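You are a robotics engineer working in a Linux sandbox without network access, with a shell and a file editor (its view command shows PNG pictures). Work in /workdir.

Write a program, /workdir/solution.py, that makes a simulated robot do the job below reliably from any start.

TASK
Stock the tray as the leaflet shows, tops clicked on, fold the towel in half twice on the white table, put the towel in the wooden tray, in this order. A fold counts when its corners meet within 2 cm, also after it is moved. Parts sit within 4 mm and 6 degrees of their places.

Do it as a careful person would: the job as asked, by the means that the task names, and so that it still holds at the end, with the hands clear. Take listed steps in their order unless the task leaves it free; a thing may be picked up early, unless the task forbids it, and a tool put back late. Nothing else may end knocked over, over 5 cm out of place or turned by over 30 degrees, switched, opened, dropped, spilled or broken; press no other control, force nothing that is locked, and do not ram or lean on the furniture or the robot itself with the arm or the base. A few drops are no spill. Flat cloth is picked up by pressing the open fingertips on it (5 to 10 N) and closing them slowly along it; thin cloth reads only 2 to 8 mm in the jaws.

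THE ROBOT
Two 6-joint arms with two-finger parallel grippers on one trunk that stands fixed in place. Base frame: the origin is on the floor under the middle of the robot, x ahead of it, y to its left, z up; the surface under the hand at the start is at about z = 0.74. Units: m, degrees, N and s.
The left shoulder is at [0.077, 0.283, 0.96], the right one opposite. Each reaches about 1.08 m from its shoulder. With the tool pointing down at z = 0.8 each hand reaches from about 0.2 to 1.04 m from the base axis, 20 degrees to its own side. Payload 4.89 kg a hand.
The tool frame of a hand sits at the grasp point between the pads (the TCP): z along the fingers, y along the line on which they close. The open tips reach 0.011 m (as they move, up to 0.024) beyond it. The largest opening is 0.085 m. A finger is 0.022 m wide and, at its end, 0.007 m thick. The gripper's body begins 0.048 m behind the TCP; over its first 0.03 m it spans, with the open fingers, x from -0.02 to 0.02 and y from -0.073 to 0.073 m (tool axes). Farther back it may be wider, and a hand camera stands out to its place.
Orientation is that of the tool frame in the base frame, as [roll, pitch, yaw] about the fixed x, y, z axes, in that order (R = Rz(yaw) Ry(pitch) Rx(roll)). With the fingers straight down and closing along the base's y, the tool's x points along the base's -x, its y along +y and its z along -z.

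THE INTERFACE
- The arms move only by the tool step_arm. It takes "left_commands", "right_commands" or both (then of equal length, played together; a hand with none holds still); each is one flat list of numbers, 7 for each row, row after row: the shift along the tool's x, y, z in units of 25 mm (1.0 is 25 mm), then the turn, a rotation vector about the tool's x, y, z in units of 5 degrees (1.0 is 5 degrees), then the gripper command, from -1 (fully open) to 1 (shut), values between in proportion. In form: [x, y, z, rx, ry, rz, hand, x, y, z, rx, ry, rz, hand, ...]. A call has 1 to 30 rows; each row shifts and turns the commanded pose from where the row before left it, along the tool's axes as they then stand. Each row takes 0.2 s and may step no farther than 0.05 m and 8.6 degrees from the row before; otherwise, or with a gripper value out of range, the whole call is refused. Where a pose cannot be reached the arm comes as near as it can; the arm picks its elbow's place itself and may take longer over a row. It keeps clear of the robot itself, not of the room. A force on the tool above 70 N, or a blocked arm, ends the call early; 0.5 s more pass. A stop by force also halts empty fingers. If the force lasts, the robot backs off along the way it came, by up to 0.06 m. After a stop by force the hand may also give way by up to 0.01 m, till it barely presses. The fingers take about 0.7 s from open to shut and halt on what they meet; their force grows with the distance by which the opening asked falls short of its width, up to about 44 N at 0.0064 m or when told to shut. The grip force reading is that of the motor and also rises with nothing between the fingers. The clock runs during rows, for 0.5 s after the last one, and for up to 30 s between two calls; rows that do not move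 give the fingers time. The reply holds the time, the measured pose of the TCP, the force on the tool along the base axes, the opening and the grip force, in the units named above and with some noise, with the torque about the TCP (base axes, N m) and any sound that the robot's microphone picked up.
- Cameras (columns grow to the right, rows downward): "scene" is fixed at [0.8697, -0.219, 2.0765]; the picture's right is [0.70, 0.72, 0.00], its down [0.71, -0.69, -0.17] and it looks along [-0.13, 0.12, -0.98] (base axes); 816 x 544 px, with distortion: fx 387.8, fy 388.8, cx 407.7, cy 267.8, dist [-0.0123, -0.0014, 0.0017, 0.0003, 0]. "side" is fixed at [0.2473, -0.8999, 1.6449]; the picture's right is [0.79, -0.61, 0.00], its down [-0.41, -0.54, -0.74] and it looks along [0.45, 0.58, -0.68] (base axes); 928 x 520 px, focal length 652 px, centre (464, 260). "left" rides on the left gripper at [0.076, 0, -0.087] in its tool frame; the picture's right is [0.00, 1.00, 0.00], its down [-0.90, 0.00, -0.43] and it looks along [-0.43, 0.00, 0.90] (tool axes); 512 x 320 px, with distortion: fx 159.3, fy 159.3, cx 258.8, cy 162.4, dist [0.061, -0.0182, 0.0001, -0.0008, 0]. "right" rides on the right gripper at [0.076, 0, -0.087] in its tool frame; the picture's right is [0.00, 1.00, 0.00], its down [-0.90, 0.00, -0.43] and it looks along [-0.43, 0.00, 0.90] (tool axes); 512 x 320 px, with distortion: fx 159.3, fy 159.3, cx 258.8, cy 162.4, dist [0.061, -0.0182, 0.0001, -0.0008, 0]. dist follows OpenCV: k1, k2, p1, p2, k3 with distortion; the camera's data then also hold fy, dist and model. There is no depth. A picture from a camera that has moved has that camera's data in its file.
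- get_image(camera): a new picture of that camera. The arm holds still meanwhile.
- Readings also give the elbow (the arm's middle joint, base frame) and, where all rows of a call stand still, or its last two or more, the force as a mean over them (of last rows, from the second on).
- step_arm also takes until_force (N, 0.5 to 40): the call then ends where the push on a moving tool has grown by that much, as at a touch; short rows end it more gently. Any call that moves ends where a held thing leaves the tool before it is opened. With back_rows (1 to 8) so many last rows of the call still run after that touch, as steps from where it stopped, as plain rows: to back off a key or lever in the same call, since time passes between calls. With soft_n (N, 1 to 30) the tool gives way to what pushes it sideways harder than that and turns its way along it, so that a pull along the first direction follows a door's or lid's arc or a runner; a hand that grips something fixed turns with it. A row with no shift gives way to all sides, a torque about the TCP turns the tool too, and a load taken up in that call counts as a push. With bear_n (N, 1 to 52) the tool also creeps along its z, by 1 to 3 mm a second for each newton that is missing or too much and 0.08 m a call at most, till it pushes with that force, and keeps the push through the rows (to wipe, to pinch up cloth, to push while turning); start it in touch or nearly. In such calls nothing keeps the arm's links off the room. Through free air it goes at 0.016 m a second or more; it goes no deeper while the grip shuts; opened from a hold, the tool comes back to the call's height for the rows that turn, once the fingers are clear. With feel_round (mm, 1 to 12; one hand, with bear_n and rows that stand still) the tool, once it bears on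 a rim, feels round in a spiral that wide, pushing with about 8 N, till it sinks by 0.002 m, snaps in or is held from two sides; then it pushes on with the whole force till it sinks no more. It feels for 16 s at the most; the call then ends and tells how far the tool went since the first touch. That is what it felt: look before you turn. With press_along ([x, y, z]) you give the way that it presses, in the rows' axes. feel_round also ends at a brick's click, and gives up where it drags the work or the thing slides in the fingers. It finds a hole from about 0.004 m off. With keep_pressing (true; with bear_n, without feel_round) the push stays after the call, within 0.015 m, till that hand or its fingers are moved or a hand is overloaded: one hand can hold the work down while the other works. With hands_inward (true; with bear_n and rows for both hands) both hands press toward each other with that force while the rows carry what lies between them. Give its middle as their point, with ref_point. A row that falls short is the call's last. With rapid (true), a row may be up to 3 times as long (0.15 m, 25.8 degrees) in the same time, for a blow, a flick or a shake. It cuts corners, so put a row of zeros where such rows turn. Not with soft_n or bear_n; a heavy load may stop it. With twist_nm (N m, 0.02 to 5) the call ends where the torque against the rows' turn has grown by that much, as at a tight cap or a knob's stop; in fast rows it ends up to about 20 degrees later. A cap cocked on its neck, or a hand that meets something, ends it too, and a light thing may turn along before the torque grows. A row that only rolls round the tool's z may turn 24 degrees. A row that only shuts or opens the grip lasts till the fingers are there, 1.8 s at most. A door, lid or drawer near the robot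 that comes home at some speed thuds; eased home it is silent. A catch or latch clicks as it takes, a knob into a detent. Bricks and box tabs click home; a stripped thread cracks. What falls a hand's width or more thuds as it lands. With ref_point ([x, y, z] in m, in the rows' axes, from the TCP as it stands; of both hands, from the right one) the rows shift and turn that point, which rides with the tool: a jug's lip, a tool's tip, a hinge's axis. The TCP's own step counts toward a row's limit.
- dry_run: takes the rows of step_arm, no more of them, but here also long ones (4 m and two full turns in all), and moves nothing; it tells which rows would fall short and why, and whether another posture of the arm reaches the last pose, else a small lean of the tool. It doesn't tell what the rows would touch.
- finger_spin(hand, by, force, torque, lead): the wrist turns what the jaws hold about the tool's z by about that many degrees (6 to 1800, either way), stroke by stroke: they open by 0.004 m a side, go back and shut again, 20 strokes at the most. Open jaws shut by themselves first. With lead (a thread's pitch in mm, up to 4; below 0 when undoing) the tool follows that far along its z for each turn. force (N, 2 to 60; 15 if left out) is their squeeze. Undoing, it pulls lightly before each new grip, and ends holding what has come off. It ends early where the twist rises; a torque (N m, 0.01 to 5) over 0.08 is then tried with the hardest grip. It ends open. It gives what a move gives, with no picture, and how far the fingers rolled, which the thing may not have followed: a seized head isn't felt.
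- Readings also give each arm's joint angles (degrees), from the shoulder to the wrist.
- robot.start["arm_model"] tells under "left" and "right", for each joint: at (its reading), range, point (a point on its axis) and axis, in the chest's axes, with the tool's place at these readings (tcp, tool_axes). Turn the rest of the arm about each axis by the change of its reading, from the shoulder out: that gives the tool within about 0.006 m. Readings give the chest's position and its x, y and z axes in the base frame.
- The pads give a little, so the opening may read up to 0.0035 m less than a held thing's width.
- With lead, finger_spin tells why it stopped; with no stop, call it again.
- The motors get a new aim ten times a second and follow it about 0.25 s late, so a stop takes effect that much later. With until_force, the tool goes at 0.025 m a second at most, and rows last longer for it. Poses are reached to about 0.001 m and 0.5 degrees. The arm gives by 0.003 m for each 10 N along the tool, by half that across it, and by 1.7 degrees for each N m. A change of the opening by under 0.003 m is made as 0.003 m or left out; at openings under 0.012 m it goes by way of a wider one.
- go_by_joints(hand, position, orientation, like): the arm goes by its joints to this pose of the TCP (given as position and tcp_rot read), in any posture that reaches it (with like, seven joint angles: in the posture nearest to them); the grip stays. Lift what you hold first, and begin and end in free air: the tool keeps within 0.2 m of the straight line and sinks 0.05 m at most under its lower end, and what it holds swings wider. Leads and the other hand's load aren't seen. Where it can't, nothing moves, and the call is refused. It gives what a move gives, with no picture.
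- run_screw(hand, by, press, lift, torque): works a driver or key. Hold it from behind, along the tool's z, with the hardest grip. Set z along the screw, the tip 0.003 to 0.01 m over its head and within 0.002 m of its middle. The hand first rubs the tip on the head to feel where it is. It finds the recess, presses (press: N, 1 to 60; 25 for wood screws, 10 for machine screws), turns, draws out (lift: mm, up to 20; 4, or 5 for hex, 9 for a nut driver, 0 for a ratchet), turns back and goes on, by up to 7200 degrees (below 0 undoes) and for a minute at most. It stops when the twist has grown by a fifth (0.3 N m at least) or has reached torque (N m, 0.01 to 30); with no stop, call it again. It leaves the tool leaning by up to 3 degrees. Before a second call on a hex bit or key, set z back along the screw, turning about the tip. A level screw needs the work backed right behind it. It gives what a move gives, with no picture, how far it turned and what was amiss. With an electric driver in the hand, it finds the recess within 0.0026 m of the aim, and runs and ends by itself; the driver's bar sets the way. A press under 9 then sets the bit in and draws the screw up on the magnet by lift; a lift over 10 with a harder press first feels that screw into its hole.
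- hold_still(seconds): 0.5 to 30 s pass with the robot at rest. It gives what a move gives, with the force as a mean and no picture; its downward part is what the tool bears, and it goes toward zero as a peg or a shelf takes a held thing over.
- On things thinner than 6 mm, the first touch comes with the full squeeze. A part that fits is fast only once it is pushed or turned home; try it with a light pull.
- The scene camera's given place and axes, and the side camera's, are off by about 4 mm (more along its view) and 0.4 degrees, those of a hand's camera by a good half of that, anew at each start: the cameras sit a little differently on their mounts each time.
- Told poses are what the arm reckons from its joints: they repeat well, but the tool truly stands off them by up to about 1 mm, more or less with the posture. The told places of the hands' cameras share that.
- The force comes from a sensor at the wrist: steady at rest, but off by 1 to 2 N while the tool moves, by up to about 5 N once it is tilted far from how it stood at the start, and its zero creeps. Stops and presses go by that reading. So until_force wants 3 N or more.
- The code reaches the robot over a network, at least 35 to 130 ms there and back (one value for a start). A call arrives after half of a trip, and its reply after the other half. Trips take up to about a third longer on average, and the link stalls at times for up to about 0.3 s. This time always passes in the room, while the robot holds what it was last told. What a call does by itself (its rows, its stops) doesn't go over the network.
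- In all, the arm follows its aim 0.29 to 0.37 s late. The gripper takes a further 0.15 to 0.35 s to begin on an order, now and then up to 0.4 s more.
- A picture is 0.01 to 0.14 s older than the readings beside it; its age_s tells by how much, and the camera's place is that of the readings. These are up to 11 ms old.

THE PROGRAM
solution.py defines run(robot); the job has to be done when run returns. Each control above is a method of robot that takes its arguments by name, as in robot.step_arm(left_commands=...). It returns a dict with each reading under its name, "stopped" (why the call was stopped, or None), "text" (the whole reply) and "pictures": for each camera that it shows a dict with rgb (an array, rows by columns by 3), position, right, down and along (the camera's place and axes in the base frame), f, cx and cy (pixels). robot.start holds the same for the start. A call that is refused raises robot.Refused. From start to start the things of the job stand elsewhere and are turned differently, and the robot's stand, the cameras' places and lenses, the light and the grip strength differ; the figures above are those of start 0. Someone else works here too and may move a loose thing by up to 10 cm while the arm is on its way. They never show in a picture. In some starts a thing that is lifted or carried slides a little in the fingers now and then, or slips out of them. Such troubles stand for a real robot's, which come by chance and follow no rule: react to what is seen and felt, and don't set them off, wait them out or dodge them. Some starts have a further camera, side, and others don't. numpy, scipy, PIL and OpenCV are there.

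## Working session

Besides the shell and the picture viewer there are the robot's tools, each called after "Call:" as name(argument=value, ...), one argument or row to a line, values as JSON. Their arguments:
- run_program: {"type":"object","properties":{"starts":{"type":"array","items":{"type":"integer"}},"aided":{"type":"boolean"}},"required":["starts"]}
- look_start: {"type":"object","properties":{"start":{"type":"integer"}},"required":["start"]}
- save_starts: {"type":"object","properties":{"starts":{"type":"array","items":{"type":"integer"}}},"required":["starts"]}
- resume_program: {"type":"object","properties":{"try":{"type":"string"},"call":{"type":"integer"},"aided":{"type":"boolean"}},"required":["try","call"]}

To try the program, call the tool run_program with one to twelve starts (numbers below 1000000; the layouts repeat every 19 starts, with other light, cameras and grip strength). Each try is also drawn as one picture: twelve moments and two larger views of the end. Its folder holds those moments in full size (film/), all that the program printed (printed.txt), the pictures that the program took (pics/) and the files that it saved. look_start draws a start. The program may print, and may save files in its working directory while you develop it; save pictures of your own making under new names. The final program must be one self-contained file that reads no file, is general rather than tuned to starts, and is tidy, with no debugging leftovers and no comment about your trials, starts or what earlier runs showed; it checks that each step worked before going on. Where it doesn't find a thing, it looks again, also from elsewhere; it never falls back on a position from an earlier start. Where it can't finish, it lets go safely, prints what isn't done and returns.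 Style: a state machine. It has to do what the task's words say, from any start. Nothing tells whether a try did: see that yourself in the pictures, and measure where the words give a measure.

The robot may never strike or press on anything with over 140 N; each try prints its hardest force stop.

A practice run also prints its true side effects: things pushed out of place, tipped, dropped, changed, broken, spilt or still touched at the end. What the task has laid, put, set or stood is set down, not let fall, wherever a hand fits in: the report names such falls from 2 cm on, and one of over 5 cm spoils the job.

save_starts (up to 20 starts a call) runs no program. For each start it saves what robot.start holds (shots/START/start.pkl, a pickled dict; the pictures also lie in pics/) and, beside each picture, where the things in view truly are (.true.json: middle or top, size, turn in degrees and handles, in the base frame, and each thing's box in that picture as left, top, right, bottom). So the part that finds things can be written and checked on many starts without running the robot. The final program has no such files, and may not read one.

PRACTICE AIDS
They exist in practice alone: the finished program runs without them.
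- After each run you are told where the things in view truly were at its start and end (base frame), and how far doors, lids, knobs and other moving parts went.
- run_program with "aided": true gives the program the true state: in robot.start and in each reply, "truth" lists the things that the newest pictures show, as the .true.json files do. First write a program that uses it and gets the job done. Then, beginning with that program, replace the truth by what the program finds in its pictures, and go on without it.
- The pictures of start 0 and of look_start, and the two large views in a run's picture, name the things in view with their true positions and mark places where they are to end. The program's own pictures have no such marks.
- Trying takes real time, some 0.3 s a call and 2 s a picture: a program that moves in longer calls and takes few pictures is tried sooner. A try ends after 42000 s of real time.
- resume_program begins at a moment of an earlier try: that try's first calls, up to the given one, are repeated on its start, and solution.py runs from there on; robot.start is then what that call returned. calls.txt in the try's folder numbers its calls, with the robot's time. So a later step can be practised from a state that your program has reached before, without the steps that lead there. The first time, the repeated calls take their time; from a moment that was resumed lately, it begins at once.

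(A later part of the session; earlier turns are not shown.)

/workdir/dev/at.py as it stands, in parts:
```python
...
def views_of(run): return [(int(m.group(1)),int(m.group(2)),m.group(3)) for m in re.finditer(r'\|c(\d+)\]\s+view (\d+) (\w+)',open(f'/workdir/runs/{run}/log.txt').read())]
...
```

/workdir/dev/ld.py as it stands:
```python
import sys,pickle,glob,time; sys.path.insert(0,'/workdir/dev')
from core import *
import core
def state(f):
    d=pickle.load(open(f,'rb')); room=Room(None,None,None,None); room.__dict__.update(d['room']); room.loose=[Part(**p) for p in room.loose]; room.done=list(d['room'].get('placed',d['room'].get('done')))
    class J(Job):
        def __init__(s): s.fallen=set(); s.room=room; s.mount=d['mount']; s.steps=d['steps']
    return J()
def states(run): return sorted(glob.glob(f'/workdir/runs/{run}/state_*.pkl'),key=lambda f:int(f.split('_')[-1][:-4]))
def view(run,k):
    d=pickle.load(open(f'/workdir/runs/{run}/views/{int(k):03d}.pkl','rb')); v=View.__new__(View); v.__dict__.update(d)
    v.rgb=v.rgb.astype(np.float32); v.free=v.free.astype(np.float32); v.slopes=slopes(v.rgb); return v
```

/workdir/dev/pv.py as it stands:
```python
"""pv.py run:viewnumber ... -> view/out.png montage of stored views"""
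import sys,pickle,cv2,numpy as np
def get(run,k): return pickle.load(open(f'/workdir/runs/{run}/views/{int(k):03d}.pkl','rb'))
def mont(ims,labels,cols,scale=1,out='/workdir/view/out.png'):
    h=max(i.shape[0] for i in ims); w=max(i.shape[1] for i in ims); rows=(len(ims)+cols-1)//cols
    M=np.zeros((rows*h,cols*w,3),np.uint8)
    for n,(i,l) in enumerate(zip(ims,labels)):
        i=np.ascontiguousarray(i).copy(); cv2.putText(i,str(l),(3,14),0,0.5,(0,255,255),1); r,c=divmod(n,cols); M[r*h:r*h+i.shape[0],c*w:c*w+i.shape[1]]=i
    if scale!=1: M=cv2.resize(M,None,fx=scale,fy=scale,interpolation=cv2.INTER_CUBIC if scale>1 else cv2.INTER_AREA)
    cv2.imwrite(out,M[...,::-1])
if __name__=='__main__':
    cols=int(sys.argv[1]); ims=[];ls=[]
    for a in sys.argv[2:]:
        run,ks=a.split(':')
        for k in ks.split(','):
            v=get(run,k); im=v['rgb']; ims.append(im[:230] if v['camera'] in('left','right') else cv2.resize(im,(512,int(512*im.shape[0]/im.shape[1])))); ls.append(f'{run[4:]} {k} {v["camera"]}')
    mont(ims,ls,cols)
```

```bash
cd /workdir && cat dev/src/h_stock.py
```

```text
# ---------------------------------------------------------------- stocking the tray

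RIM = {"pourer": 0.0105, "top": 0.009}        # how far above its seat a part meets the rim; 0.02 at the wells
STEPS = [("oil", 0), ("vinegar", 1), ("pourer", 0), ("pourer", 1), ("salt", 2), ("pepper", 3), ("top", 2), ("top", 3)]
SURVEY = {"left": [(-0.2, 0.46), (-0.02, 0.46), (0.13, 0.42), (0.13, 0.22), (-0.02, 0.2), (-0.2, 0.2), (-0.17, -0.08)],
          "right": [(-0.17, -0.5), (-0.15, -0.3), (-0.02, -0.08)]}


class Stocker(ClothWorker):
    """The states that stock the tray. Each state is a method that returns the next one."""

    def __init__(self, robot):
        super().__init__(robot)
        self.steps, self.part, self.hand, self.clicks = list(STEPS), None, "left", 0
        self.uncovered, self.rubbed = False, False

    def overview(self):
        self.rig.move({hand: [PARKED[hand]] for hand in HANDS}, openings=dict.fromkeys(HANDS, OPEN))
        for camera in ["scene", "scene"] + ["side"] * ("side" in self.rig.robot.start["pictures"]):
            view = self.view(camera)
            clear, table = find_table(view)
            found = [find_block(view, table, TRAY, range(-30, 31, 3)), find_block(view, table, HOLDER, range(-90, 90, 10)),
                     find_leaflet(view, table)]
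            if clear > 0.3 and min(score for score, _ in found) > 0.4:
                self.room = Room(table, *(place for _, place in found))
                return self.calibrate
        raise Trouble("the table, the tray, the holder or the leaflet is not to be seen")

    def calibrate(self):
        """Finds the tray exactly, and with it how each camera sits on its mount."""
        room, scene = self.room, self.view("scene")
        wells = (room.well(1, 0) + room.well(2, 0)) / 2
        rights = [self.safe("right", wells + offset, tool(yaw, pitch)) for offset, yaw, pitch in (
            ([-0.02, 0, 0.89], 0, 0), ([-0.05, 0, 0.88], 0, 35), ([-0.04, 0.02, 0.9], -80, 0), ([-0.04, -0.02, 0.9], 80, 0))]
        views = {hand: [] for hand in HANDS}
        for k, offset in enumerate(SURVEY["left"]):
            goals = {"left": self.safe("left", at(room.table + offset, 0.96)), "right": rights[k] if k < 4 else PARKED["right"]}
            self.travel(OPEN, **goals)
            for hand in HANDS[:2 if k < 4 else 1]:
                views[hand].append(self.view(hand))
        first, shifts = views["right"][0], square(0.03, 0.0015)
        room.tray[:2] += shifts[first.agreement(tray_outline(room.tray, first), shifts).argmax(), :2]
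        x, share = fit_outline(views["right"], tray_outline, np.r_[room.tray, np.zeros(6)], np.r_[0.01, 0.01, 2, MOUNT_SPREAD],
                               (7, 5, 3, 2, 2), mounted=True)
        if share < 0.6:
            raise Trouble("the tray's wells are not clearly seen")
        room.table, room.tray, self.mount["right"] = room.table + x[:2] - room.tray[:2], x[:3], x[3:]
        shifts = np.arange(-0.035, 0.035, 0.001)[:, None] * AHEAD
        room.table = room.table + shifts[sum(view.agreement(table_outline(room.table), shifts) for view in views["left"]).argmax(), :2]
        x, _ = fit_outline(views["left"], lambda x, view: joined(table_outline(x), tray_outline(room.tray, view)),
                           np.r_[room.table, np.zeros(6)], np.r_[0.01, 0.01, MOUNT_SPREAD], (6, 4, 2.5, 2), mounted=True)
        room.table, self.mount["left"] = x[:2], x[2:]
        self.mount["scene"], _ = fit_outline([scene], lambda x, view: joined(table_outline(room.table), tray_outline(room.tray, view)),
                                             np.zeros(6), 2 * MOUNT_SPREAD, (7, 5, 3, 2), mounted=True)
        room.holder, room.leaflet = find_block(scene, room.table, HOLDER, range(-90, 90, 5))[1], find_leaflet(scene, room.table)[1]
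        return self.inventory(views["left"] + views["right"][:1])

    def survey(self):
        """Looks over the whole table anew."""
        room, views = self.room, {hand: [] for hand in HANDS}
        for k in range(len(SURVEY["left"])):
            goals = {hand: self.safe(hand, at(room.table + offsets[k], 0.96)) for hand, offsets in SURVEY.items() if k < len(offsets)}
            self.travel(OPEN, **{**PARKED, **goals})
            for hand in goals:
                views[hand].append(self.view(hand))
        room.tray, room.done = follow_tray(views["right"], room.tray), STEPS[:len(STEPS) - len(self.steps)]
        for view, step in product(views["left"] + views["right"], room.done):
            view.hide(room.seated(step).slices() + [0, 0, 0, 0.004])
        return self.inventory(views["left"] + views["right"])

    def inventory(self, views):
        """Lists the towel and the parts that are still to be stocked; a doubtful one gets a close look."""
        room = self.room
        chart = Chart(room.table - TABLE / 2, room.table + TABLE / 2, 0.002)
        free = room.fixed_gap(chart.points(TABLE_Z + 0.01).reshape(-1, 3)).reshape(chart.xy.shape[:2]) > 0.002
        cloth = towel_mask(chart, views, TABLE_Z + 0.02)
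        depth = cv2.distanceTransform(np.uint8(cloth), cv2.DIST_L2, 3)[::8, ::8] * chart.step
        tops = TABLE_Z + np.minimum(0.035 + depth[depth > 0], 0.07)
        room.towel, room.loose, spare = np.c_[chart.xy[::8, ::8][depth > 0], np.full(len(tops), 0.012), tops], [], {}
        for name in KINDS:
            wanted, allowed = sum(step[0] == name for step in self.steps), free.copy()
            for part in room.loose:
                allowed &= ~chart.near(part.middle(), 0.033 if name != "pourer" else 0.027)
            found = candidates(name, chart, views, allowed, room.ground, name in self.fallen) if wanted else []
            found.sort(key=lambda part: sum(apart(part.middle(), place) < 0.02 for place in self.missed))
            room.loose, spare[name] = room.loose + found[:wanted], found[wanted:wanted + 3]
        doubtful = [part for part in room.loose if part.score < part.kind.sure + 0.08]
        while doubtful:
            part = doubtful.pop(0)
            hand = "left" if part.foot[1] > room.table[1] - 0.1 else "right"
            if not self.examine(hand, part, self.rig.pose(hand)[1]):
                room.loose.remove(part)
                room.loose += spare[part.name][:1]
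                doubtful += spare[part.name][:1]
                del spare[part.name][:1]
        return self.choose if len(room.loose) == len(self.steps) or self.uncovered else self.uncover

    def choose(self):
        """Decides which part comes next, and how it is got."""
        if not self.steps:
            return self.stocked
        room, name = self.room, self.steps[0][0]
        found = sorted((part for part in room.loose if part.name == name), key=lambda part: part.foot[1])
        bare = [part for part in found if part.lying and name != "pourer" or post_gap(at(part.middle(), TABLE_Z)[None], room.towel) > 0.012]
        for self.part in bare:
            if self.part.foot[1] < room.table[1] + 0.3 and room.final_grasp(self.part):
                return self.pick
            for self.hand in HANDS:
                if room.plain_grasp(self.hand, self.part, tool()):
                    return self.fetch
        if bare:
            return self.make_room
        if found or name in self.fallen:
            return self.uncover
        self.fallen.add(name)
        raise Trouble(f"no {name} is to be seen")

    def make_room(self):
        """Sets aside the neighbour of a part that can't be taken."""
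        for part in sorted(self.room.loose, key=lambda part: apart(part.middle(), self.part.middle()))[1:]:
            for self.hand in HANDS:
                if apart(part.middle(), self.part.middle()) < 0.16 and self.room.plain_grasp(self.hand, part, tool()):
                    self.part = part
                    return self.fetch
        return self.drag

    def drag(self):
        """Draws a part that lies too near a wall into the open, under shut fingertips."""
        rig, room, part = self.rig, self.room, self.part
        middle, top = part.middle(), part.posts()[:, 3].max()
        way = max(0.03 * circle(16), key=lambda way: min(room.fixed_gap(middle[None] + way)[0], post_gap(middle[None] + way, room.posts(part))[0]))
        for hand, pitch, yaw in product(HANDS[::-1], (0, 20), sorted(range(-150, 151, 30), key=abs)):
            pose = pinching(middle, top, yaw, pitch, 0.0)
            goal = pose[0] + way, pose[1]
            if not (part.upright and part.name != "top") and room.clearance(hand, [pose, goal], hand_spheres(0.0), target=part) > 0.002:
                self.travel(0.0, **{hand: raised(pose, 0.03)})
                self.lower(hand, pose)
                rig.press(hand, 3, 1.6)
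                rig.shift(hand, way, pace=0.1, bear_n=3, press_along=(-pose[1][2]).tolist())
                rig.shift(hand, 0.05 * UP)
                return self.survey
        raise Trouble(f"there is no room to take the {part.name}")

    def uncover(self):
        """Moves the towel to the freest place, for it may hide a part or lie against one."""
        self.uncovered = True
        room, hand = self.room, self.pinch_up()
        spots = Chart(room.table + [-0.24, -0.04], room.table + [0.14, 0.48], 0.02).points(TABLE_Z + 0.012).reshape(-1, 3)
        spots = spots[[bool(posture(hand, leaning(hand, at(spot, 1.33)))) for spot in spots]]
        self.lay_heap(hand, spots[room.free_gap(spots).argmax()])
        return self.survey

    def seize(self, hand, plan):
        """Looks at the chosen part once more and takes it by the grasp that plan gives. Returns whether there was one."""
        part = self.part
        grasp = plan(part)
        if not self.examine(hand, part, grasp.pose[1], 0.06):
            raise Trouble(f"the {part.name} is not where it was")
        grasp = plan(part)
        if grasp:
            self.take(hand, part, grasp)
        return grasp is not None

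    def fetch(self):
        """Takes a part that the right hand can't fit from where it is."""
        hand, like = self.hand, tool(azimuth(self.hand, self.part.foot))
        if not self.seize(hand, lambda part: self.room.plain_grasp(hand, part, like)):
            return self.choose
        return self.hand_over if self.part.upright or self.part.lying else self.turn_over

    def passing(self, giver, posts):
        """The giver's pose in which its top faces the other hand, and that hand's orientation; both are reached straight from their posts."""
        held, taker, spheres = self.held[giver], OTHER[giver], hand_spheres(0.064)
        tilt = turn(LEFT, -np.degrees(np.arctan2(held.axes[0, 2], held.axes[2, 2])))
        for ahead, z, y, yaw, pitch, roll, sign in product((0.1, 0.05, 0.16), (1.02, 1.08, 1.14), (0.0, 0.1, -0.1), (65, 75, 55), (70, 50),
                                                           range(0, 360, 45), (1, -1)):
            axes, point = tool(-yaw * SIDE[giver], pitch) @ turn(UP, roll), at([max(self.spot(ahead)[0], 0.52), y], z)
            pose, R = (point - axes @ tilt @ held.foot, axes @ tilt), axes @ turn([1, sign, 0], 180)
            ways = {giver: [pose], taker: [(point - back * R[:, 2], R) for back in (0.1, 0.02)]}
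            if all(posture(hand, way[-1], 22) for hand, way in ways.items()) \
                    and all(self.room.clearance(hand, sweep([posts[hand]] + way, 24), spheres, 22) > 0.02 for hand, way in ways.items()):
                return pose, R
        raise Trouble("there is no room to pass the top on")

    def turn_over(self):
        """Passes a top that lay on its head to the other hand, which takes it the right way up."""
        rig, giver, taker = self.rig, self.hand, OTHER[self.hand]
        posts = {hand: leaning(hand, self.spot(0.12, 0.26 * SIDE[hand] - 0.06, 0.28)) for hand in HANDS}
        pose, R = self.passing(giver, posts)
        part = self.held[giver].moved(ORIGIN, pose)
        width, tips = part.kind.width, part.kind.tips
        there, ready = ((part.point(tips) - (tip_reach(width) + back) * R[:, 2], R) for back in (0.0, 0.08))
        self.travel(**{giver: posts[giver]})
        self.follow({taker: self.way(taker, posts[taker])}, {taker: width + 0.022})
        self.follow({giver: [pose], taker: [ready]}, {})
        passed = not rig.go(taker, there, pace=0.15, until_force=6, rest=1) and self.has(giver)
        if passed:
            self.shut_on(taker, part, Grasp(pinching(part.foot, TABLE_Z + tips, azimuth(taker, posts[taker][0]), 0, width), width, width + 0.022))
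            self.let_go(giver)
        self.follow({giver: [posts[giver]], taker: [ready, posts[taker]]}, {})
        if not passed:
            raise Trouble("the top could not be passed on")
        self.travel(**{giver: PARKED[giver]})
        self.hand = taker
        return self.hand_over

    def hand_over(self):
        self.set_down(self.hand)
        return self.choose

    def set_down(self, hand):
        """Sets the held part down in a free place, turned as the right hand needs it."""
        room, (p, R) = self.room, self.taken[hand].pose
        part = self.held[hand].moved(ORIGIN, (p, R))
        spots = Chart(room.table + [-0.24, -0.12], room.table + [-0.02, 0.2], 0.02).points(TABLE_Z + 0.012).reshape(-1, 3)
        for spot in spots[np.argsort(0.1 * spots[:, 1] + 0.05 * spots[:, 0] - np.minimum(room.free_gap(spots), 0.08))][:40]:
            for T in (turn(UP, a) for a in sorted(range(-165, 181, 15), key=abs)):
                pose = at(spot, TABLE_Z) + T @ (p - room.ground(part.middle())), T @ R
                there = part.moved((p, R), pose)
                if room.clearance(hand, [raised(pose, 0.012), raised(pose, 0.12)], hand_spheres(part.kind.width + 0.016)) > 0.012 \
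                        and (there.upright or abs(bearing(there.axes[:, 2])) < 80) and room.final_grasp(there):
                    self.travel(**{hand: raised(pose, 0.02)})
                    self.lower(hand, pose)
                    if not self.has(hand):
                        raise Trouble(f"the {part.name} slipped from the jaws")
                    self.let_go(hand)
                    room.loose.append(there)
                    return
        raise Trouble("no free place to set a part down")

    def pick(self):
        return self.fit if self.seize("right", self.room.final_grasp) else self.choose

    def seat(self):
        """Where the foot of the next part belongs."""
        return self.room.seated(self.steps[0]).foot

    def fit(self):
        """Puts the held part in its well or on its bearer."""
        rig, held, name = self.rig, self.held["right"], self.steps[0][0]
        pitch, rim = np.degrees(np.arctan2(-held.axes[0, 2], -held.axes[2, 2])), RIM.get(name, 0.02)
        R = tool(self.room.tray[2] + (0 if abs(pitch) > 25 else 90), pitch)
        self.travel(right=(self.seat() - R @ held.foot + (rim + 0.02) * UP, R))
        self.clicks = rig.clicks
        for _ in range(3):
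            pose = self.seat() - R @ held.foot, R
            rig.go("right", raised(pose, rim + 0.009), pace=0.2, rest=1)
            early = self.lower("right", pose)
            if abs(pitch) < 25 or early < 0.004 or abs(early - rim) < 0.0025 or not self.has("right"):
                break
            held.foot[2] += (early - rim) / np.cos(np.radians(pitch))       # it has slid along the fingers and met the rim
            rig.shift("right", 0.012 * UP)
        self.rubbed = name != "pourer" and early > 0.6 * rim and self.has("right")
        if self.rubbed:
            rig.press("right", 8, 1.0, feel_round=4)
        for force in {"pourer": (20, 35, 48), "top": (20,)}.get(name, ()):
            if rig.clicks == self.clicks and self.has("right"):
                rig.press("right", force, 2.4)
                rig.settle(["right"], 1)
        down = -0.012 < rig.pose("right")[0][2] - pose[0][2] < {"pourer": 0.006, "top": 0.003}.get(name, 0.011)
        if not self.has("right") or not down and rig.clicks == self.clicks:
            rig.go("right", raised(pose, rim + 0.02), pace=0.3)
            raise Trouble(f"the {name} did not go into its place")
        self.let_go("right")
        return self.check

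    def check(self):
        """A cruet or shaker has to be seen in its well; a top or pourer has to have clicked."""
        part = self.room.seated(self.steps[0])
        self.room.done = STEPS[:len(STEPS) - len(self.steps) + 1]
        if not ((self.rig.clicks > self.clicks or self.press_home(part)) if part.name in SEAT else self.in_well(part)):
            self.fallen.add(part.name)
            raise Trouble(f"the {part.name} is not fast in its place")
        self.steps.pop(0)
        return self.survey if self.rubbed else self.choose

    def in_well(self, part):
        self.travel(0.06, right=self.room.lookout("right", part.point(part.kind.telling), tool(90), 0.06))
        view = self.view("right")
        view, sure = (view.tinted(TINTS[part.name]), 0.15) if part.name in TINTS else (view, 0.35)
        return best_pose([view], part.name, [(part.foot, part.axes)], square(0.004, 0.001)).score > sure

    def press_home(self, part):
        """Presses on a top, or on a pourer's collar, with the fingertips. Returns whether it clicks."""
        rig, (opening, height) = self.rig, (0.0095, 0.021) if part.name == "pourer" else (0.0, TOP.height)
        pose = part.point(height + tip_reach(opening)), tool(self.room.tray[2] + 90)
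        rig.shift("right", 0.02 * UP)
        rig.go("right", raised(pose, 0.05), opening=opening, rest=3)
        rig.go("right", raised(pose, 0.014), pace=0.2)
        if -0.004 < self.lower("right", pose) < (0.012 if part.name == "pourer" else 0.006):
            for force in (30, 42, 52):
                if rig.clicks == self.clicks:
                    rig.press("right", force, 2.4)
        rig.shift("right", 0.05 * UP)
        return rig.clicks > self.clicks

    def recover(self):
        """Frees the hands before the table is looked over again. A part that was lost over its place is sought there first."""
        following = self.survey
        self.rig.settle(HANDS)
        for hand in HANDS:
            if self.has(hand):
                self.set_down(hand)
            elif self.held[hand]:
                part, self.held[hand] = self.held[hand].moved(ORIGIN, self.rig.pose(hand)), None
                self.fallen.add(part.name)
                if apart(part.foot, self.seat()) < 0.015:
                    self.clicks, following = self.rig.clicks, self.check
        return following
```

```bash
cd /workdir && sed -n '/^KINDS/,$p' dev/src/c_parts.py; grep "view " runs/023_start36/log.txt | head -16 | tr '\n' ' '; python dev/pv.py 3 023_start36:1,7,8,9,10,11
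```

```text
KINDS = {"oil": Kind(CRUET, 1, 0.068, 0.044, 0.04, 0.4), "vinegar": Kind(CRUET, 1, 0.068, 0.044, 0.04, 0.4),
         "pepper": Kind(PEPPER, 1, 0.048, 0.03, 0.04, 0.35), "top": Kind(TOP, 2, 0.015, 0.003, 0.042, 0.35),
         "salt": Kind(SALT, 1, 0.06, 0.03, 0.04, 0.26), "pourer": Kind(POURER, 2, 0.006, 0.002, 0.022, 0.42)}
TINTS = {"oil": "oil", "vinegar": "vinegar", "pepper": "black", "pourer": "black"}


@dataclass(eq=False)
class Part:
    name: str
    foot: np.ndarray
    axes: np.ndarray
    score: float = 0.0

    @property
    def kind(self):
        return KINDS[self.name]

    @property
    def upright(self):
        return self.axes[2, 2] > 0.9

    @property
    def lying(self):
        return abs(self.axes[2, 2]) < 0.5

    def point(self, along):
        return self.foot + along * self.axes[:, 2]

    def middle(self):
        return self.point(0.016 if self.name == "pourer" else self.kind.shape.height / 2)

    def moved(self, pose, to):
        """The part as it is once the hand that holds it has gone from one pose to another."""
        R = to[1] @ pose[1].T
        return Part(self.name, to[0] + R @ (self.foot - pose[0]), R @ self.axes)

    def slices(self):
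        shape = self.kind.shape
        z = np.union1d(shape.z, np.arange(0, shape.height, 0.012))
        return np.c_[self.foot + z[:, None] * self.axes[:, 2], np.interp(z, shape.z, shape.r)]

    def posts(self):
        """Upright cylinders (x, y, radius, top) that hold the part."""
        x, y, z, r = self.slices().T
        return np.c_[x, y, r, z + r * np.hypot(*self.axes[:2, 2])]

    def spheres(self):
        """Small spheres on the part's skin."""
        rim = circle(6) @ self.axes.T
        return np.vstack([np.c_[s[:3] + max(s[3] - 0.004, 0) * rim, np.full(6, 0.004)] for s in self.slices()])


def resting(name, ground, fallen=False, step=10):
    """The poses (foot, axes) in which such a part may rest over a point of the ground; fallen: also on its side or head."""
    def lying(lean, height, along, step):
        turns = [turn(UP, yaw) @ turn(LEFT, lean) for yaw in range(0, 360, step)]
        return [(ground + height * UP - along * axes[:, 2], axes) for axes in turns]

    if name == "pourer":
        return lying(94, 0.0117, 0.006, step)
    if name == "top":
        return [(ground, turn(UP, yaw)) for yaw in range(0, 60, 10)] + [(ground + TOP.height * UP, turn(LEFT, 180))] * fallen
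    return [(ground, np.eye(3))] + lying(90, 0.02, KINDS[name].shape.height / 2, 4) * fallen


def best_pose(views, name, poses, shifts):
    """The part in the best of these poses, each tried at all shifts."""
    shape = KINDS[name].shape
    scores = np.array([np.mean([view.agreement(shape.outline(*pose, view), shifts) for view in views], 0) for pose in poses])
    i, k = np.unravel_index(scores.argmax(), scores.shape)
    return Part(name, poses[i][0] + shifts[k], poses[i][1], scores[i, k])


def fit_part(views, name, poses, reach):
    """The part that fits the views best within reach of these poses, slid and turned on the level."""
    if name in TINTS and name != "pourer" and len(poses) > 1:
        plain, views = views, [view.tinted(TINTS[name]) for view in views]
        part = best_pose(views, name, poses, square(reach, 0.002))
        if part.upright:
            return fit_part(plain, name, [(part.foot, part.axes)], 0.006)
        poses, reach = [(part.foot, part.axes)] * 2, 0.002
    part = best_pose(views, name, poses, square(reach, 0.0012))
    for reach, spread in ((0.0016, 7), (0.0006, 2.5)):
        pivot = part.point(0.007) if name == "pourer" else part.middle()
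        turns = [turn(UP, a) for a in (np.linspace(-spread, spread, 5) if len(poses) > 1 else [0])]
        part = best_pose(views, name, [(pivot + T @ (part.foot - pivot), T @ part.axes) for T in turns], square(reach, reach / 3))
    return part


def likeness(name, chart, view, lying=False):
    """For each cell, how much it looks as if such a part were there, and whether the view sees it."""
    colours, seen = chart.draw(view, TABLE_Z + (0.012 if name == "pourer" else 0.02 if lying else KINDS[name].telling))
    if name == "salt" and lying:
        score = 2 * chart.around(ramp(np.linalg.norm(slopes(colours * 200), axis=-1), 2, 8), 0.033)
        score *= ramp(chart.around(ramp(np.ptp(colours, axis=2), 0.2, 0.1) * ramp(colours.min(axis=2), 0.3, 0.5), 0.036), 0.75, 0.95)
    elif name in ("salt", "top"):
        gy, gx = np.moveaxis(slopes(colours * 200), -1, 0)
        x, y = np.moveaxis(chart.kernel(0.024), -1, 0)
        band, a = (np.hypot(x, y) > 0.011) & (np.hypot(x, y) < (0.02 if name == "salt" else 0.023)), 2 * np.arctan2(y, x)
        score = sum(cv2.filter2D(np.float32(d / (gx ** 2 + gy ** 2 + 4)), -1, np.float32(k * band / band.sum()))
                    for d, k in ((gx ** 2 - gy ** 2, np.cos(a)), (2 * gx * gy, np.sin(a))))
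        score *= chart.around(ramp(colours.min(axis=2), 0.3, 0.5), 0.016)
    else:
        tint = tints(colours)[TINTS[name]]
        radius = 0.0055 if name == "pourer" else 0.015
        score = chart.around(tint, radius) - chart.around(tint, radius + 0.016, radius + 0.007)
    return score, ramp(chart.around(seen, 0.025), 0.8, 1)


def blend(chart, views, measure):
    """The mean of measure(view) -> (values, seen) over the views, the steep ones counting most."""
    total, weights = 0, 0.1
    for view in views:
        values, seen = measure(view)
        slant = np.linalg.norm(chart.xy - view.position[:2], axis=-1) / (view.position[2] - TABLE_Z)
        weight = seen * np.exp(-(slant / 0.9) ** 2)
        total, weights = total + weight * values, weights + weight
    return total / weights


def candidates(name, chart, views, allowed, ground, fallen):
    """The likeliest places of such a part, each fitted to the two views that see it most steeply."""
    found = []
    for lying in {False, fallen and name not in ("pourer", "top")}:
        likely = blend(chart, views, lambda view: likeness(name, chart, view, lying))
        for level, xy in chart.peaks(np.where(allowed, likely, -1), KINDS[name].count + 3, 0.03):
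            seeing = sorted((v for v in views if v.sees(at(xy, 0.77) + 0.02 * circle(6)).all()), key=lambda v: apart(v.position, xy))
            if seeing and level > 0.15:
                reach = 0.004 if name == "pourer" else 0.034 if lying else 0.012
                part = fit_part(seeing[:2], name, resting(name, ground(xy), lying or fallen and name == "top", 20), reach)
                found.append((part.score + 0.6 * min(level, 0.3 if fallen else 1) - 0.15 * lying, part))
    best = []
    for _, part in sorted(found, key=lambda f: -f[0]):
        if chart.read(allowed, part.middle()) > 0 and all(apart(part.middle(), other.middle()) > 0.015 for other in best):
            best.append(part)
    return best


def towel_mask(chart, views, z):
    """Where the checked cloth lies."""
    def checks(view):
        colours, seen = chart.draw(view, z)
        red = np.uint8(redness(colours) > 0.062)
        return cv2.morphologyEx(red, cv2.MORPH_CLOSE, chart.disc(0.025)), ramp(chart.around(seen, 0.015), 0.8, 1)

    mask = cv2.morphologyEx(np.uint8(blend(chart, views, checks) > 0.45), cv2.MORPH_OPEN, chart.disc(0.008))
    count, labels, stats, _ = cv2.connectedComponentsWithStats(mask)
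    return labels == 1 + stats[1:, cv2.CC_STAT_AREA].argmax() if count > 1 else mask > 0
[0|0|c0] STATE overview [('oil', 0)] [6|3|c2]     view 1 scene [11|3|c3]     view 2 scene [17|7|c5]     view 3 left [17|7|c6]     view 4 right [24|11|c9]     view 5 left [25|11|c10]     view 6 right [31|14|c12]     view 7 left [31|14|c13]     view 8 right [39|19|c15]     view 9 left [40|19|c16]     view 10 right [46|23|c18]     view 11 left [50|25|c20]     view 12 left [54|27|c22]     view 13 left [95|40|c25]     view 14 left [100|42|c27]     view 15 left 
```

View /workdir/view/out.png

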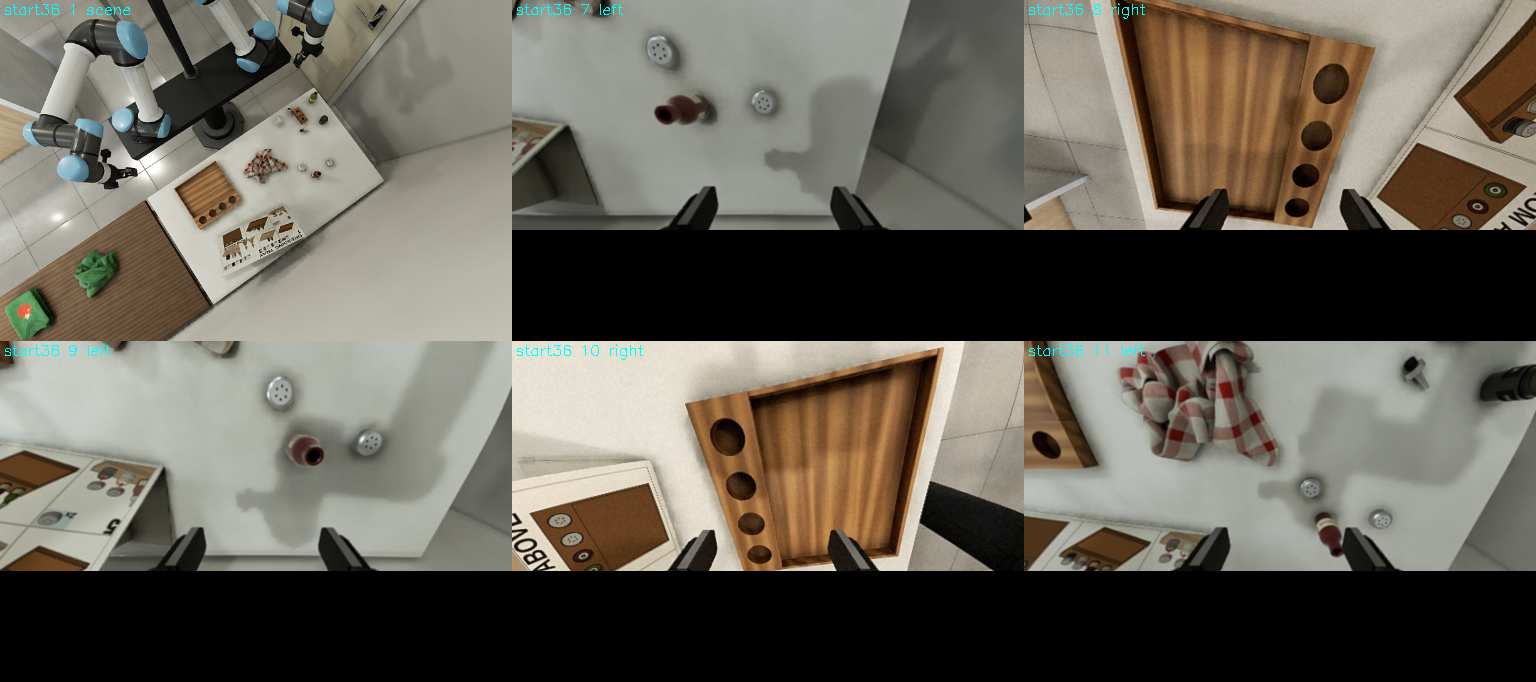

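```bash
cd /workdir && python - <<'E'
import sys; sys.path.insert(0,'dev')
from ld import *
from at import views_of
last=None
for c,k,cam in views_of('023_start36'):
    if c>150: break
    v=view('023_start36',k)
    for t in v.truth or []:
        if t['name']=='salt shaker' and 'centre' in t:
            s=(np.round(t['centre'],3).tolist(),t['tilt'])
            print(c,k,cam,s if s!=last else '='); last=s
E
grep -v "step_arm\|view " runs/023_start36/log.txt | cut -c1-150 | sed -n 3,50p
```

```text
2 1 scene ([0.443, 0.268, 0.77], 0)
3 2 scene =
5 3 left =
6 4 right =
9 5 left =
10 6 right =
12 7 left =
13 8 right =
15 9 left =
16 10 right =
18 11 left =
20 12 left =
22 13 left =
25 14 left =
27 15 left =
39 16 right =
51 17 right =
53 18 left =
69 19 right =
80 20 right =
82 21 left =
98 22 right =
115 23 left ([0.505, 0.254, 0.77], 0)
130 24 right ([0.497, 0.065, 0.761], 90)
145 25 right =
147 26 right =
150 27 left =
[95|40|c25]   inventory [('oil', [445.2, 514.7], 0.68), ('vinegar', [824.9, 256.8], 0.65), ('pepper', [588.2, 489.1], 0.83), ('top', [748.2, 222.0], 0
[95|40|c25] STATE choose [('oil', 0)]
[96|40|c25] STATE fetch [('oil', 0)]
[100|42|c27]   examine left oil True [445.0, 514.6, 740.0] dir 0 score 0.68 err [-0.0, 0.6, 0.0] tilt 0
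[121|52|c31] STATE hand_over [('oil', 0)]
[153|64|c34]   lower 7.2
[161|67|c36] STATE choose [('oil', 0)]
[161|67|c36] STATE pick [('oil', 0)]
[176|74|c39]   examine right oil True [494.2, -100.1, 740.0] dir 0 score 0.72 err [0.2, -0.1, 0.0] tilt 0
[192|83|c43] STATE fit [('oil', 0)]
[213|92|c47]   lower 1.0
[220|96|c49] STATE check [('oil', 0)]
[224|97|c51] STATE choose [('vinegar', 1)]
[224|97|c51] STATE fetch [('vinegar', 1)]
[232|102|c53]   examine left vinegar True [824.8, 257.5, 740.0] dir 0 score 0.66 err [-0.2, 1.5, 0.0] tilt 0
[250|111|c57] STATE hand_over [('vinegar', 1)]
[297|128|c63]   lower -0.2
[302|131|c65] STATE choose [('vinegar', 1)]
[302|131|c65] STATE pick [('vinegar', 1)]
[315|140|c69]   examine right vinegar True [494.4, -99.8, 740.0] dir 0 score 0.71 err [-0.6, 0.2, 0.0] tilt 0
[330|149|c73] STATE fit [('vinegar', 1)]
[349|157|c76]   lower 10.4
[356|161|c78] STATE check [('vinegar', 1)]
[360|162|c80] STATE choose [('pourer', 0)]
[360|162|c80] STATE fetch [('pourer', 0)]
[368|166|c82]   examine left pourer True [560.2, 343.0, 752.1] dir 53 score 0.49 err [0.6, 1.9, 0.3] tilt 94
[385|175|c86] STATE hand_over [('pourer', 0)]
[424|190|c92]   lower 0.2
[430|194|c94] STATE choose [('pourer', 0)]
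[430|194|c94] STATE pick [('pourer', 0)]
[443|203|c98]   examine right pourer True [481.6, -117.6, 752.1] dir 53 score 0.52 err [0.0, 0.2, 0.3] tilt 94
[457|210|c102] STATE fit [('pourer', 0)]
[490|223|c107]   lower 1.7
[531|236|c113] STATE check [('pourer', 0)]
[531|236|c113] STATE choose [('pourer', 1)]
[531|236|c113] STATE fetch [('pourer', 1)]
[536|238|c115]   examine left pourer True [409.3, 367.4, 752.1] dir -22 score 0.52 err [0.3, 0.6, 0.3] tilt 94
[551|246|c119] STATE hand_over [('pourer', 1)]
[605|261|c125]   lower -0.5
[612|265|c127] STATE choose [('pourer', 1)]
[612|265|c127] STATE pick [('pourer', 1)]
[625|272|c130]   examine right pourer True [478.2, -101.0, 752.1] dir -7 score 0.52 err [-0.0, -0.9, 0.3] tilt 94
[641|280|c134] STATE fit [('pourer', 1)]
[670|291|c138]   lower 2.1
[690|299|c142] STATE check [('pourer', 1)]
[690|299|c142] STATE choose [('salt', 2)]
[690|299|c142] STATE pick [('salt', 2)]
[706|308|c147]   examine right salt False [442.8, 268.8, 740.0] dir 0 score 0.44 err [-54.2, 203.8, 9.0] tilt 90
```

```bash
cd /workdir && cat dev/src/d_room.py; grep "view " runs/023_start36/log.txt | awk -F'|c' '{split($2,a,"]"); if (a[1]>=224 && a[1]<=241) print $2}' | tr -s ' ' | tr '\n' ' '; ls runs/023_start36 | grep -v state_
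```

```text
# ---------------------------------------------------------------- keeping clear of things

PARKED = {"left": (np.array([0.36, 0.42, 1.15]), tool(10)), "right": (np.array([0.36, -0.5, 1.15]), tool(-20))}
SEAT = {"pourer": 0.09, "top": 0.051}       # the height of its foot over that of its bearer
STRAY, SPOUT, PLUG = 0.1, 0.0065, 0.014


@dataclass
class Grasp:
    pose: tuple
    width: float        # what the jaws read once they hold the part
    opening: float      # their opening on the way there


def box_gap(points, place, size, top):
    d = np.abs((points - at(place, TABLE_Z)) @ turn(UP, place[2])) - [*size / 2, top - TABLE_Z]
    return np.linalg.norm(np.maximum(d, 0), axis=-1) + np.minimum(d.max(axis=-1), 0)


def post_gap(points, posts):
    """The distance of each point to the nearest upright cylinder (rows of x, y, radius, top)."""
    side = np.hypot(points[:, :1] - posts[:, 0], points[:, 1:2] - posts[:, 1]) - posts[:, 2]
    over = points[:, 2:3] - posts[:, 3]
    gap = np.hypot(np.maximum(side, 0), np.maximum(over, 0)) + np.minimum(np.maximum(side, over), 0)
    return gap.min(axis=1, initial=1.0)


def halfway(start, goal):
    """The orientation halfway between two poses, by the short way round and by the long one."""
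    half = sweep([start, goal], 2)[0][1]
    return half, turn(UP, 180) @ half


class Room:
    """What is known to stand where, and the poses and ways that keep clear of it."""

    def __init__(self, table, tray, holder, leaflet):
        self.table, self.tray, self.holder, self.leaflet = table, tray, holder, leaflet
        self.loose, self.done, self.towel = [], [], np.zeros((0, 4))

    def well(self, k, z=TRAY_FLOOR):
        return at(self.tray, z) + turn(UP, self.tray[2]) @ WELLS[k]

    def hollow(self):
        return at(self.tray, TRAY_FLOOR) + turn(UP, self.tray[2]) @ HOLLOW_MIDDLE

    def seated(self, step):
        """The part of a step as it stands in its place."""
        name, well = step
        return Part(name, self.well(well) + SEAT.get(name, 0) * UP, np.eye(3))

    def posts(self, target=None, towel=True, wary=0.0):
        """The posts of all parts but the target, and of the towel. wary: how far loose parts may have strayed."""
        loose = [part.posts() + [0, 0, wary, 0] for part in self.loose if part is not target]
        return np.vstack(loose + [self.seated(step).posts() for step in self.done] + [self.towel[:len(self.towel) * towel]])

    def in_hollow(self, points):
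        """How far each point lies inside the walls of the tray's compartment."""
        local = (points - self.hollow()) @ turn(UP, self.tray[2])
        return (HOLLOW / 2 - np.abs(local[..., :2])).min(axis=-1)

    def floor(self, points):
        return np.where(self.in_hollow(points) > 0, TRAY_FLOOR, TABLE_Z)

    def ground(self, xy):
        return at(xy, self.floor(at(xy, 0)))

    def fixed_gap(self, points):
        """The distance of each point to the tray's sides, the holder, the leaflet and the walls."""
        back, across, up = ((points - at(self.leaflet, TABLE_Z)) @ turn(UP, self.leaflet[2])).T
        sides, inside = np.c_[0.485 * up - 0.875 * (back + 0.1), np.abs(across) - 0.215, up - 0.27], self.in_hollow(points)
        tray = np.where(inside > 0, np.hypot(inside, np.maximum(points[:, 2] - TRAY_TOP, 0)), box_gap(points, self.tray, TRAY, TRAY_TOP))
        return np.min([tray, box_gap(points, self.holder, HOLDER, TABLE_Z + 0.02),
                       np.linalg.norm(np.maximum(sides, 0), axis=1) + np.minimum(sides.max(axis=1), 0),
                       self.table[0] + 0.35 - points[:, 0], self.table[1] + 0.68 - points[:, 1]], axis=0)

    def free_gap(self, points):
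        """The distance of each point to all that stands or lies on the table, and to the table's edges."""
        return np.min([self.fixed_gap(points), post_gap(points, self.posts()), (TABLE / 2 - np.abs(points[:, :2] - self.table)).min(axis=1)], axis=0)

    def gap(self, spheres, **options):
        """The least distance of these spheres to anything."""
        gaps = np.minimum(self.fixed_gap(spheres[:, :3]), post_gap(spheres[:, :3], self.posts(**options))) - spheres[:, 3]
        return min(gaps.min(), 10 * (spheres[:, 2] - spheres[:, 3] - self.floor(spheres[:, :3])).min())

    def clearance(self, hand, poses, spheres, bend=16, **options):
        """The least gap of the arm and these spheres of its hand over the poses; below 0 if one is out of reach."""
        postures = [posture(hand, pose, bend) for pose in poses]
        if None in postures or np.abs(np.diff([roll for roll, _ in postures])).max(initial=0) > 90:
            return -1.0
        swept = np.vstack([np.vstack([arm_spheres(hand, pose), carried(spheres, pose)]) for pose in poses])
        return min(self.gap(swept, **options), between(swept, whole_arm(OTHER[hand], PARKED[OTHER[hand]])) - 0.05)

    def way(self, hand, start, goal, spheres):
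        """Poses that lead from start to goal over whatever is in the way."""
        tried = []
        for rise, half in product(np.arange(0, 0.36, 0.02), halfway(start, goal)):
            a, b = (within(hand, (at(p, max(p[2], min(start[0][2], goal[0][2]) + rise)), R)) for p, R in (start, goal))
            way = [a, within(hand, ((a[0] + b[0]) / 2, half)), b]
            gap = self.clearance(hand, sweep(way, int(2 * length(way)) + 2), spheres, 6, wary=STRAY)
            if gap > 0.012:
                return way + [goal]
            tried.append((gap, way + [goal]))
        gap, way = max(tried, key=lambda t: t[0])
        if gap < -0.02:
            raise Trouble(f"no clear way for the {hand} hand")
        return way

    def toll(self, hand, chart):
        """How unwelcome each cell is to a load: for what it would be lifted over, near the table's edges, and where the arm is ill at ease."""
        points, posts = chart.points(TABLE_Z + 0.01).reshape(-1, 3), self.posts()
        side = np.hypot(points[:, :1] - posts[:, 0], points[:, 1:2] - posts[:, 1]) - posts[:, 2]
        lift = (ramp(side - np.maximum(posts[:, 3] - 0.8, 0), 0.055, 0.04) * (posts[:, 3] - TABLE_Z)).max(axis=1, initial=0)
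        lift += 0.026 * ramp(self.fixed_gap(points), 0.055, 0.04) + 0.25 * ramp(self.fixed_gap(points + 0.15 * UP), 0.1, 0.07)
        inside = (TABLE / 2 - np.abs(points[:, :2] - self.table)).min(axis=1)
        reach = np.linalg.norm(points[:, :2] - [0.06, 0.42 * SIDE[hand]], axis=1)
        awkward = 40 * ramp(reach, 0.88, 0.92) + 30 * ramp(points[:, 1] - self.table[1], 0.47, 0.56)
        return (1 + 200 * lift) * (1 + 2 * ramp(inside, 0.17, 0.06)) + 150 * ramp(inside, 0.052, 0.025) + awkward

    def skimming(self, hand, pose, spheres, margin):
        """The least height at which a pose keeps this margin, with the load a little above the ground; inf if there is none."""
        p, R = pose
        least = self.floor(p) + 0.01 - (spheres[:, :3] @ R[2] - spheres[:, 3]).min()
        margin = min(margin, abs(self.clearance(hand, [(at(p, least + 0.12), R)], spheres, 6)) / 2)
        return next((z for z in least + np.arange(0, 0.25, 0.005) if self.clearance(hand, [(at(p, z), R)], spheres, 6) > margin), np.inf)

    def low_way(self, hand, start, goal, spheres):
        """The way for a load: low over the table, and round things rather than over them."""
        chart = Chart(self.table - TABLE / 2, self.table + TABLE / 2, 0.01)
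        places = chart.route(self.toll(hand, chart), start[0], goal[0])
        for half in halfway(start, goal):
            turns = Slerp([0, 0.5, 1], Rotation.from_matrix([start[1], half, goal[1]]))(np.linspace(0, 1, len(places))).as_matrix()
            level = [(at(xy, 0), R) for xy, R in zip(places, turns)]
            level = level[:1] + sweep(level, int(3 * length(level)) + 2)
            z = np.array([self.skimming(hand, pose, spheres, min(0.002 + 0.25 * apart(pose[0], start[0]), 0.012)) for pose in level])
            z[[0, -1]] = np.maximum(z[[0, -1]], [start[0][2], goal[0][2]])
            if np.isfinite(z).all():
                steps = np.abs(np.arange(len(z)) - np.arange(len(z))[:, None])
                way = [raised(pose, height) for pose, height in zip(level, (z - 0.02 * np.maximum(steps - 1, 0)).max(axis=1))]
                if self.clearance(hand, way, spheres, 6) > 0:
                    return way + [goal]
        return self.way(hand, start, goal, spheres)

    def lookout(self, hand, point, like, opening, distance=0.125):
        """A pose near the orientation like whose camera sees the point from as straight above as may be."""
        out, spheres, options = azimuth(hand, point), hand_spheres(opening), []
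        for R in [like] + [turn(heading(out - 90), lean) @ tool(out + yaw) for lean in (0, 15, 30, 45) for yaw in range(-150, 151, 30)]:
            for slant in (0, 12, 24, 36, 48):
                sight = turn(heading(out - 90), slant) @ -UP
                across, down, along = CAMERA_AXES @ R.T @ sight
                if abs(across) < 0.7 * along and -0.65 * along < down < -0.1 * along:
                    options += [(2 * slant + 0.2 * angle_between(R, like) + 400 * more, (point - (distance + more) * sight - R @ CAMERA, R))
                                for more in (0, 0.02, 0.04, 0.06, 0.08, 0.1, 0.14)]
        for _, pose in sorted(options, key=lambda o: o[0]):
            if self.clearance(hand, [pose], spheres, 22, wary=STRAY) > 0.014:
                return pose
        raise Trouble(f"no place for the {hand} hand to look from")

    def grasp(self, hand, part, options):
        """Of the options (cost, pose, width), the grasp with the best mix of cost and room; None if none is safe."""
        for play in (0.018, 0.01, 0.007):
            scored = []
            for cost, pose, width in options:
                spheres = hand_spheres(width + play)
                gap = self.clearance(hand, [pose, raised(pose, 0.1)], spheres, target=part, towel=False)
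                body = carried(spheres[18:], pose)
                if gap > 0.002 and (post_gap(body[:, :3], part.posts()) - body[:, 3]).min() > 0.003:
                    cloth = (post_gap(carried(spheres, pose)[:, :3], self.towel) - spheres[:, 3]).min()
                    scored.append((cost + 4000 * max(0.015 - gap, 0) + 1500 * max(0.01 - cloth, 0), Grasp(pose, width, width + play)))
            if scored:
                return min(scored, key=lambda s: s[0])[1]
        return None

    def plain_grasp(self, hand, part, like, pitches=(0, 12, -12, 25, -25, 38, 50)):
        """A grasp across the part, with as little lean as may be."""
        kind, floor = part.kind, self.floor(part.middle())
        yaws = bearing(part.axes[:, 2]) + np.array([0, 180]) if part.lying else np.arange(0, 360, 15)
        if part.name == "pourer":
            holds = [(cost, part.point(along), kind.tips, width)
                     for cost, along, width in ((0, 0.0165, kind.width), (20, 0.009, kind.width), (30, -0.003, PLUG), (40, 0.035, SPOUT))]
        else:
            holds = [(0, part.point(0.035), 0.008, kind.width) if part.lying else (0, part.foot, kind.tips, kind.width)]
        options = [(cost + abs(pitch), pinching(point, floor + tips, yaw, pitch, width), width)
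                   for cost, point, tips, width in holds for yaw in yaws for pitch in pitches]
        return self.grasp(hand, part, [(cost + 0.1 * angle_between(pose[1], like), pose, width) for cost, pose, width in options])

    def final_grasp(self, part):
        """The grasp with which the right hand can fit the part; None if there is none."""
        if not part.lying:
            return self.plain_grasp("right", part, tool(70), [0]) if part.upright else None
        along, tips, width = (0.035, 0.0015, SPOUT) if part.name == "pourer" else (0.038, 0.007, part.kind.width)
        pose = pinching(part.point(along), self.floor(part.middle()) + tips, bearing(part.axes[:, 2]), -45, width)
        return self.grasp("right", part, [(0, pose, width)])


def pinching(point, tips, yaw, pitch, width):
    """The pose whose fingertips end at height tips, their lower corner at the point if they lean."""
    R = tool(yaw, pitch)
    corner = 0.008 * np.clip(pitch / 30, -1, 1)
    drop = abs((0.011 * np.sign(pitch) - corner) * np.sin(np.radians(pitch)))
    return at(point, tips + drop) - R @ [corner, 0, tip_reach(width)], R
226] view 63 left 227] view 64 right 229] view 65 left 230] view 66 right 232] view 67 left 233] view 68 right 235] view 69 left 237] view 70 left 239] view 71 left 241] view 72 left calls.txt
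film
film.png
log.txt
pics
printed.txt
solution.py
views
```

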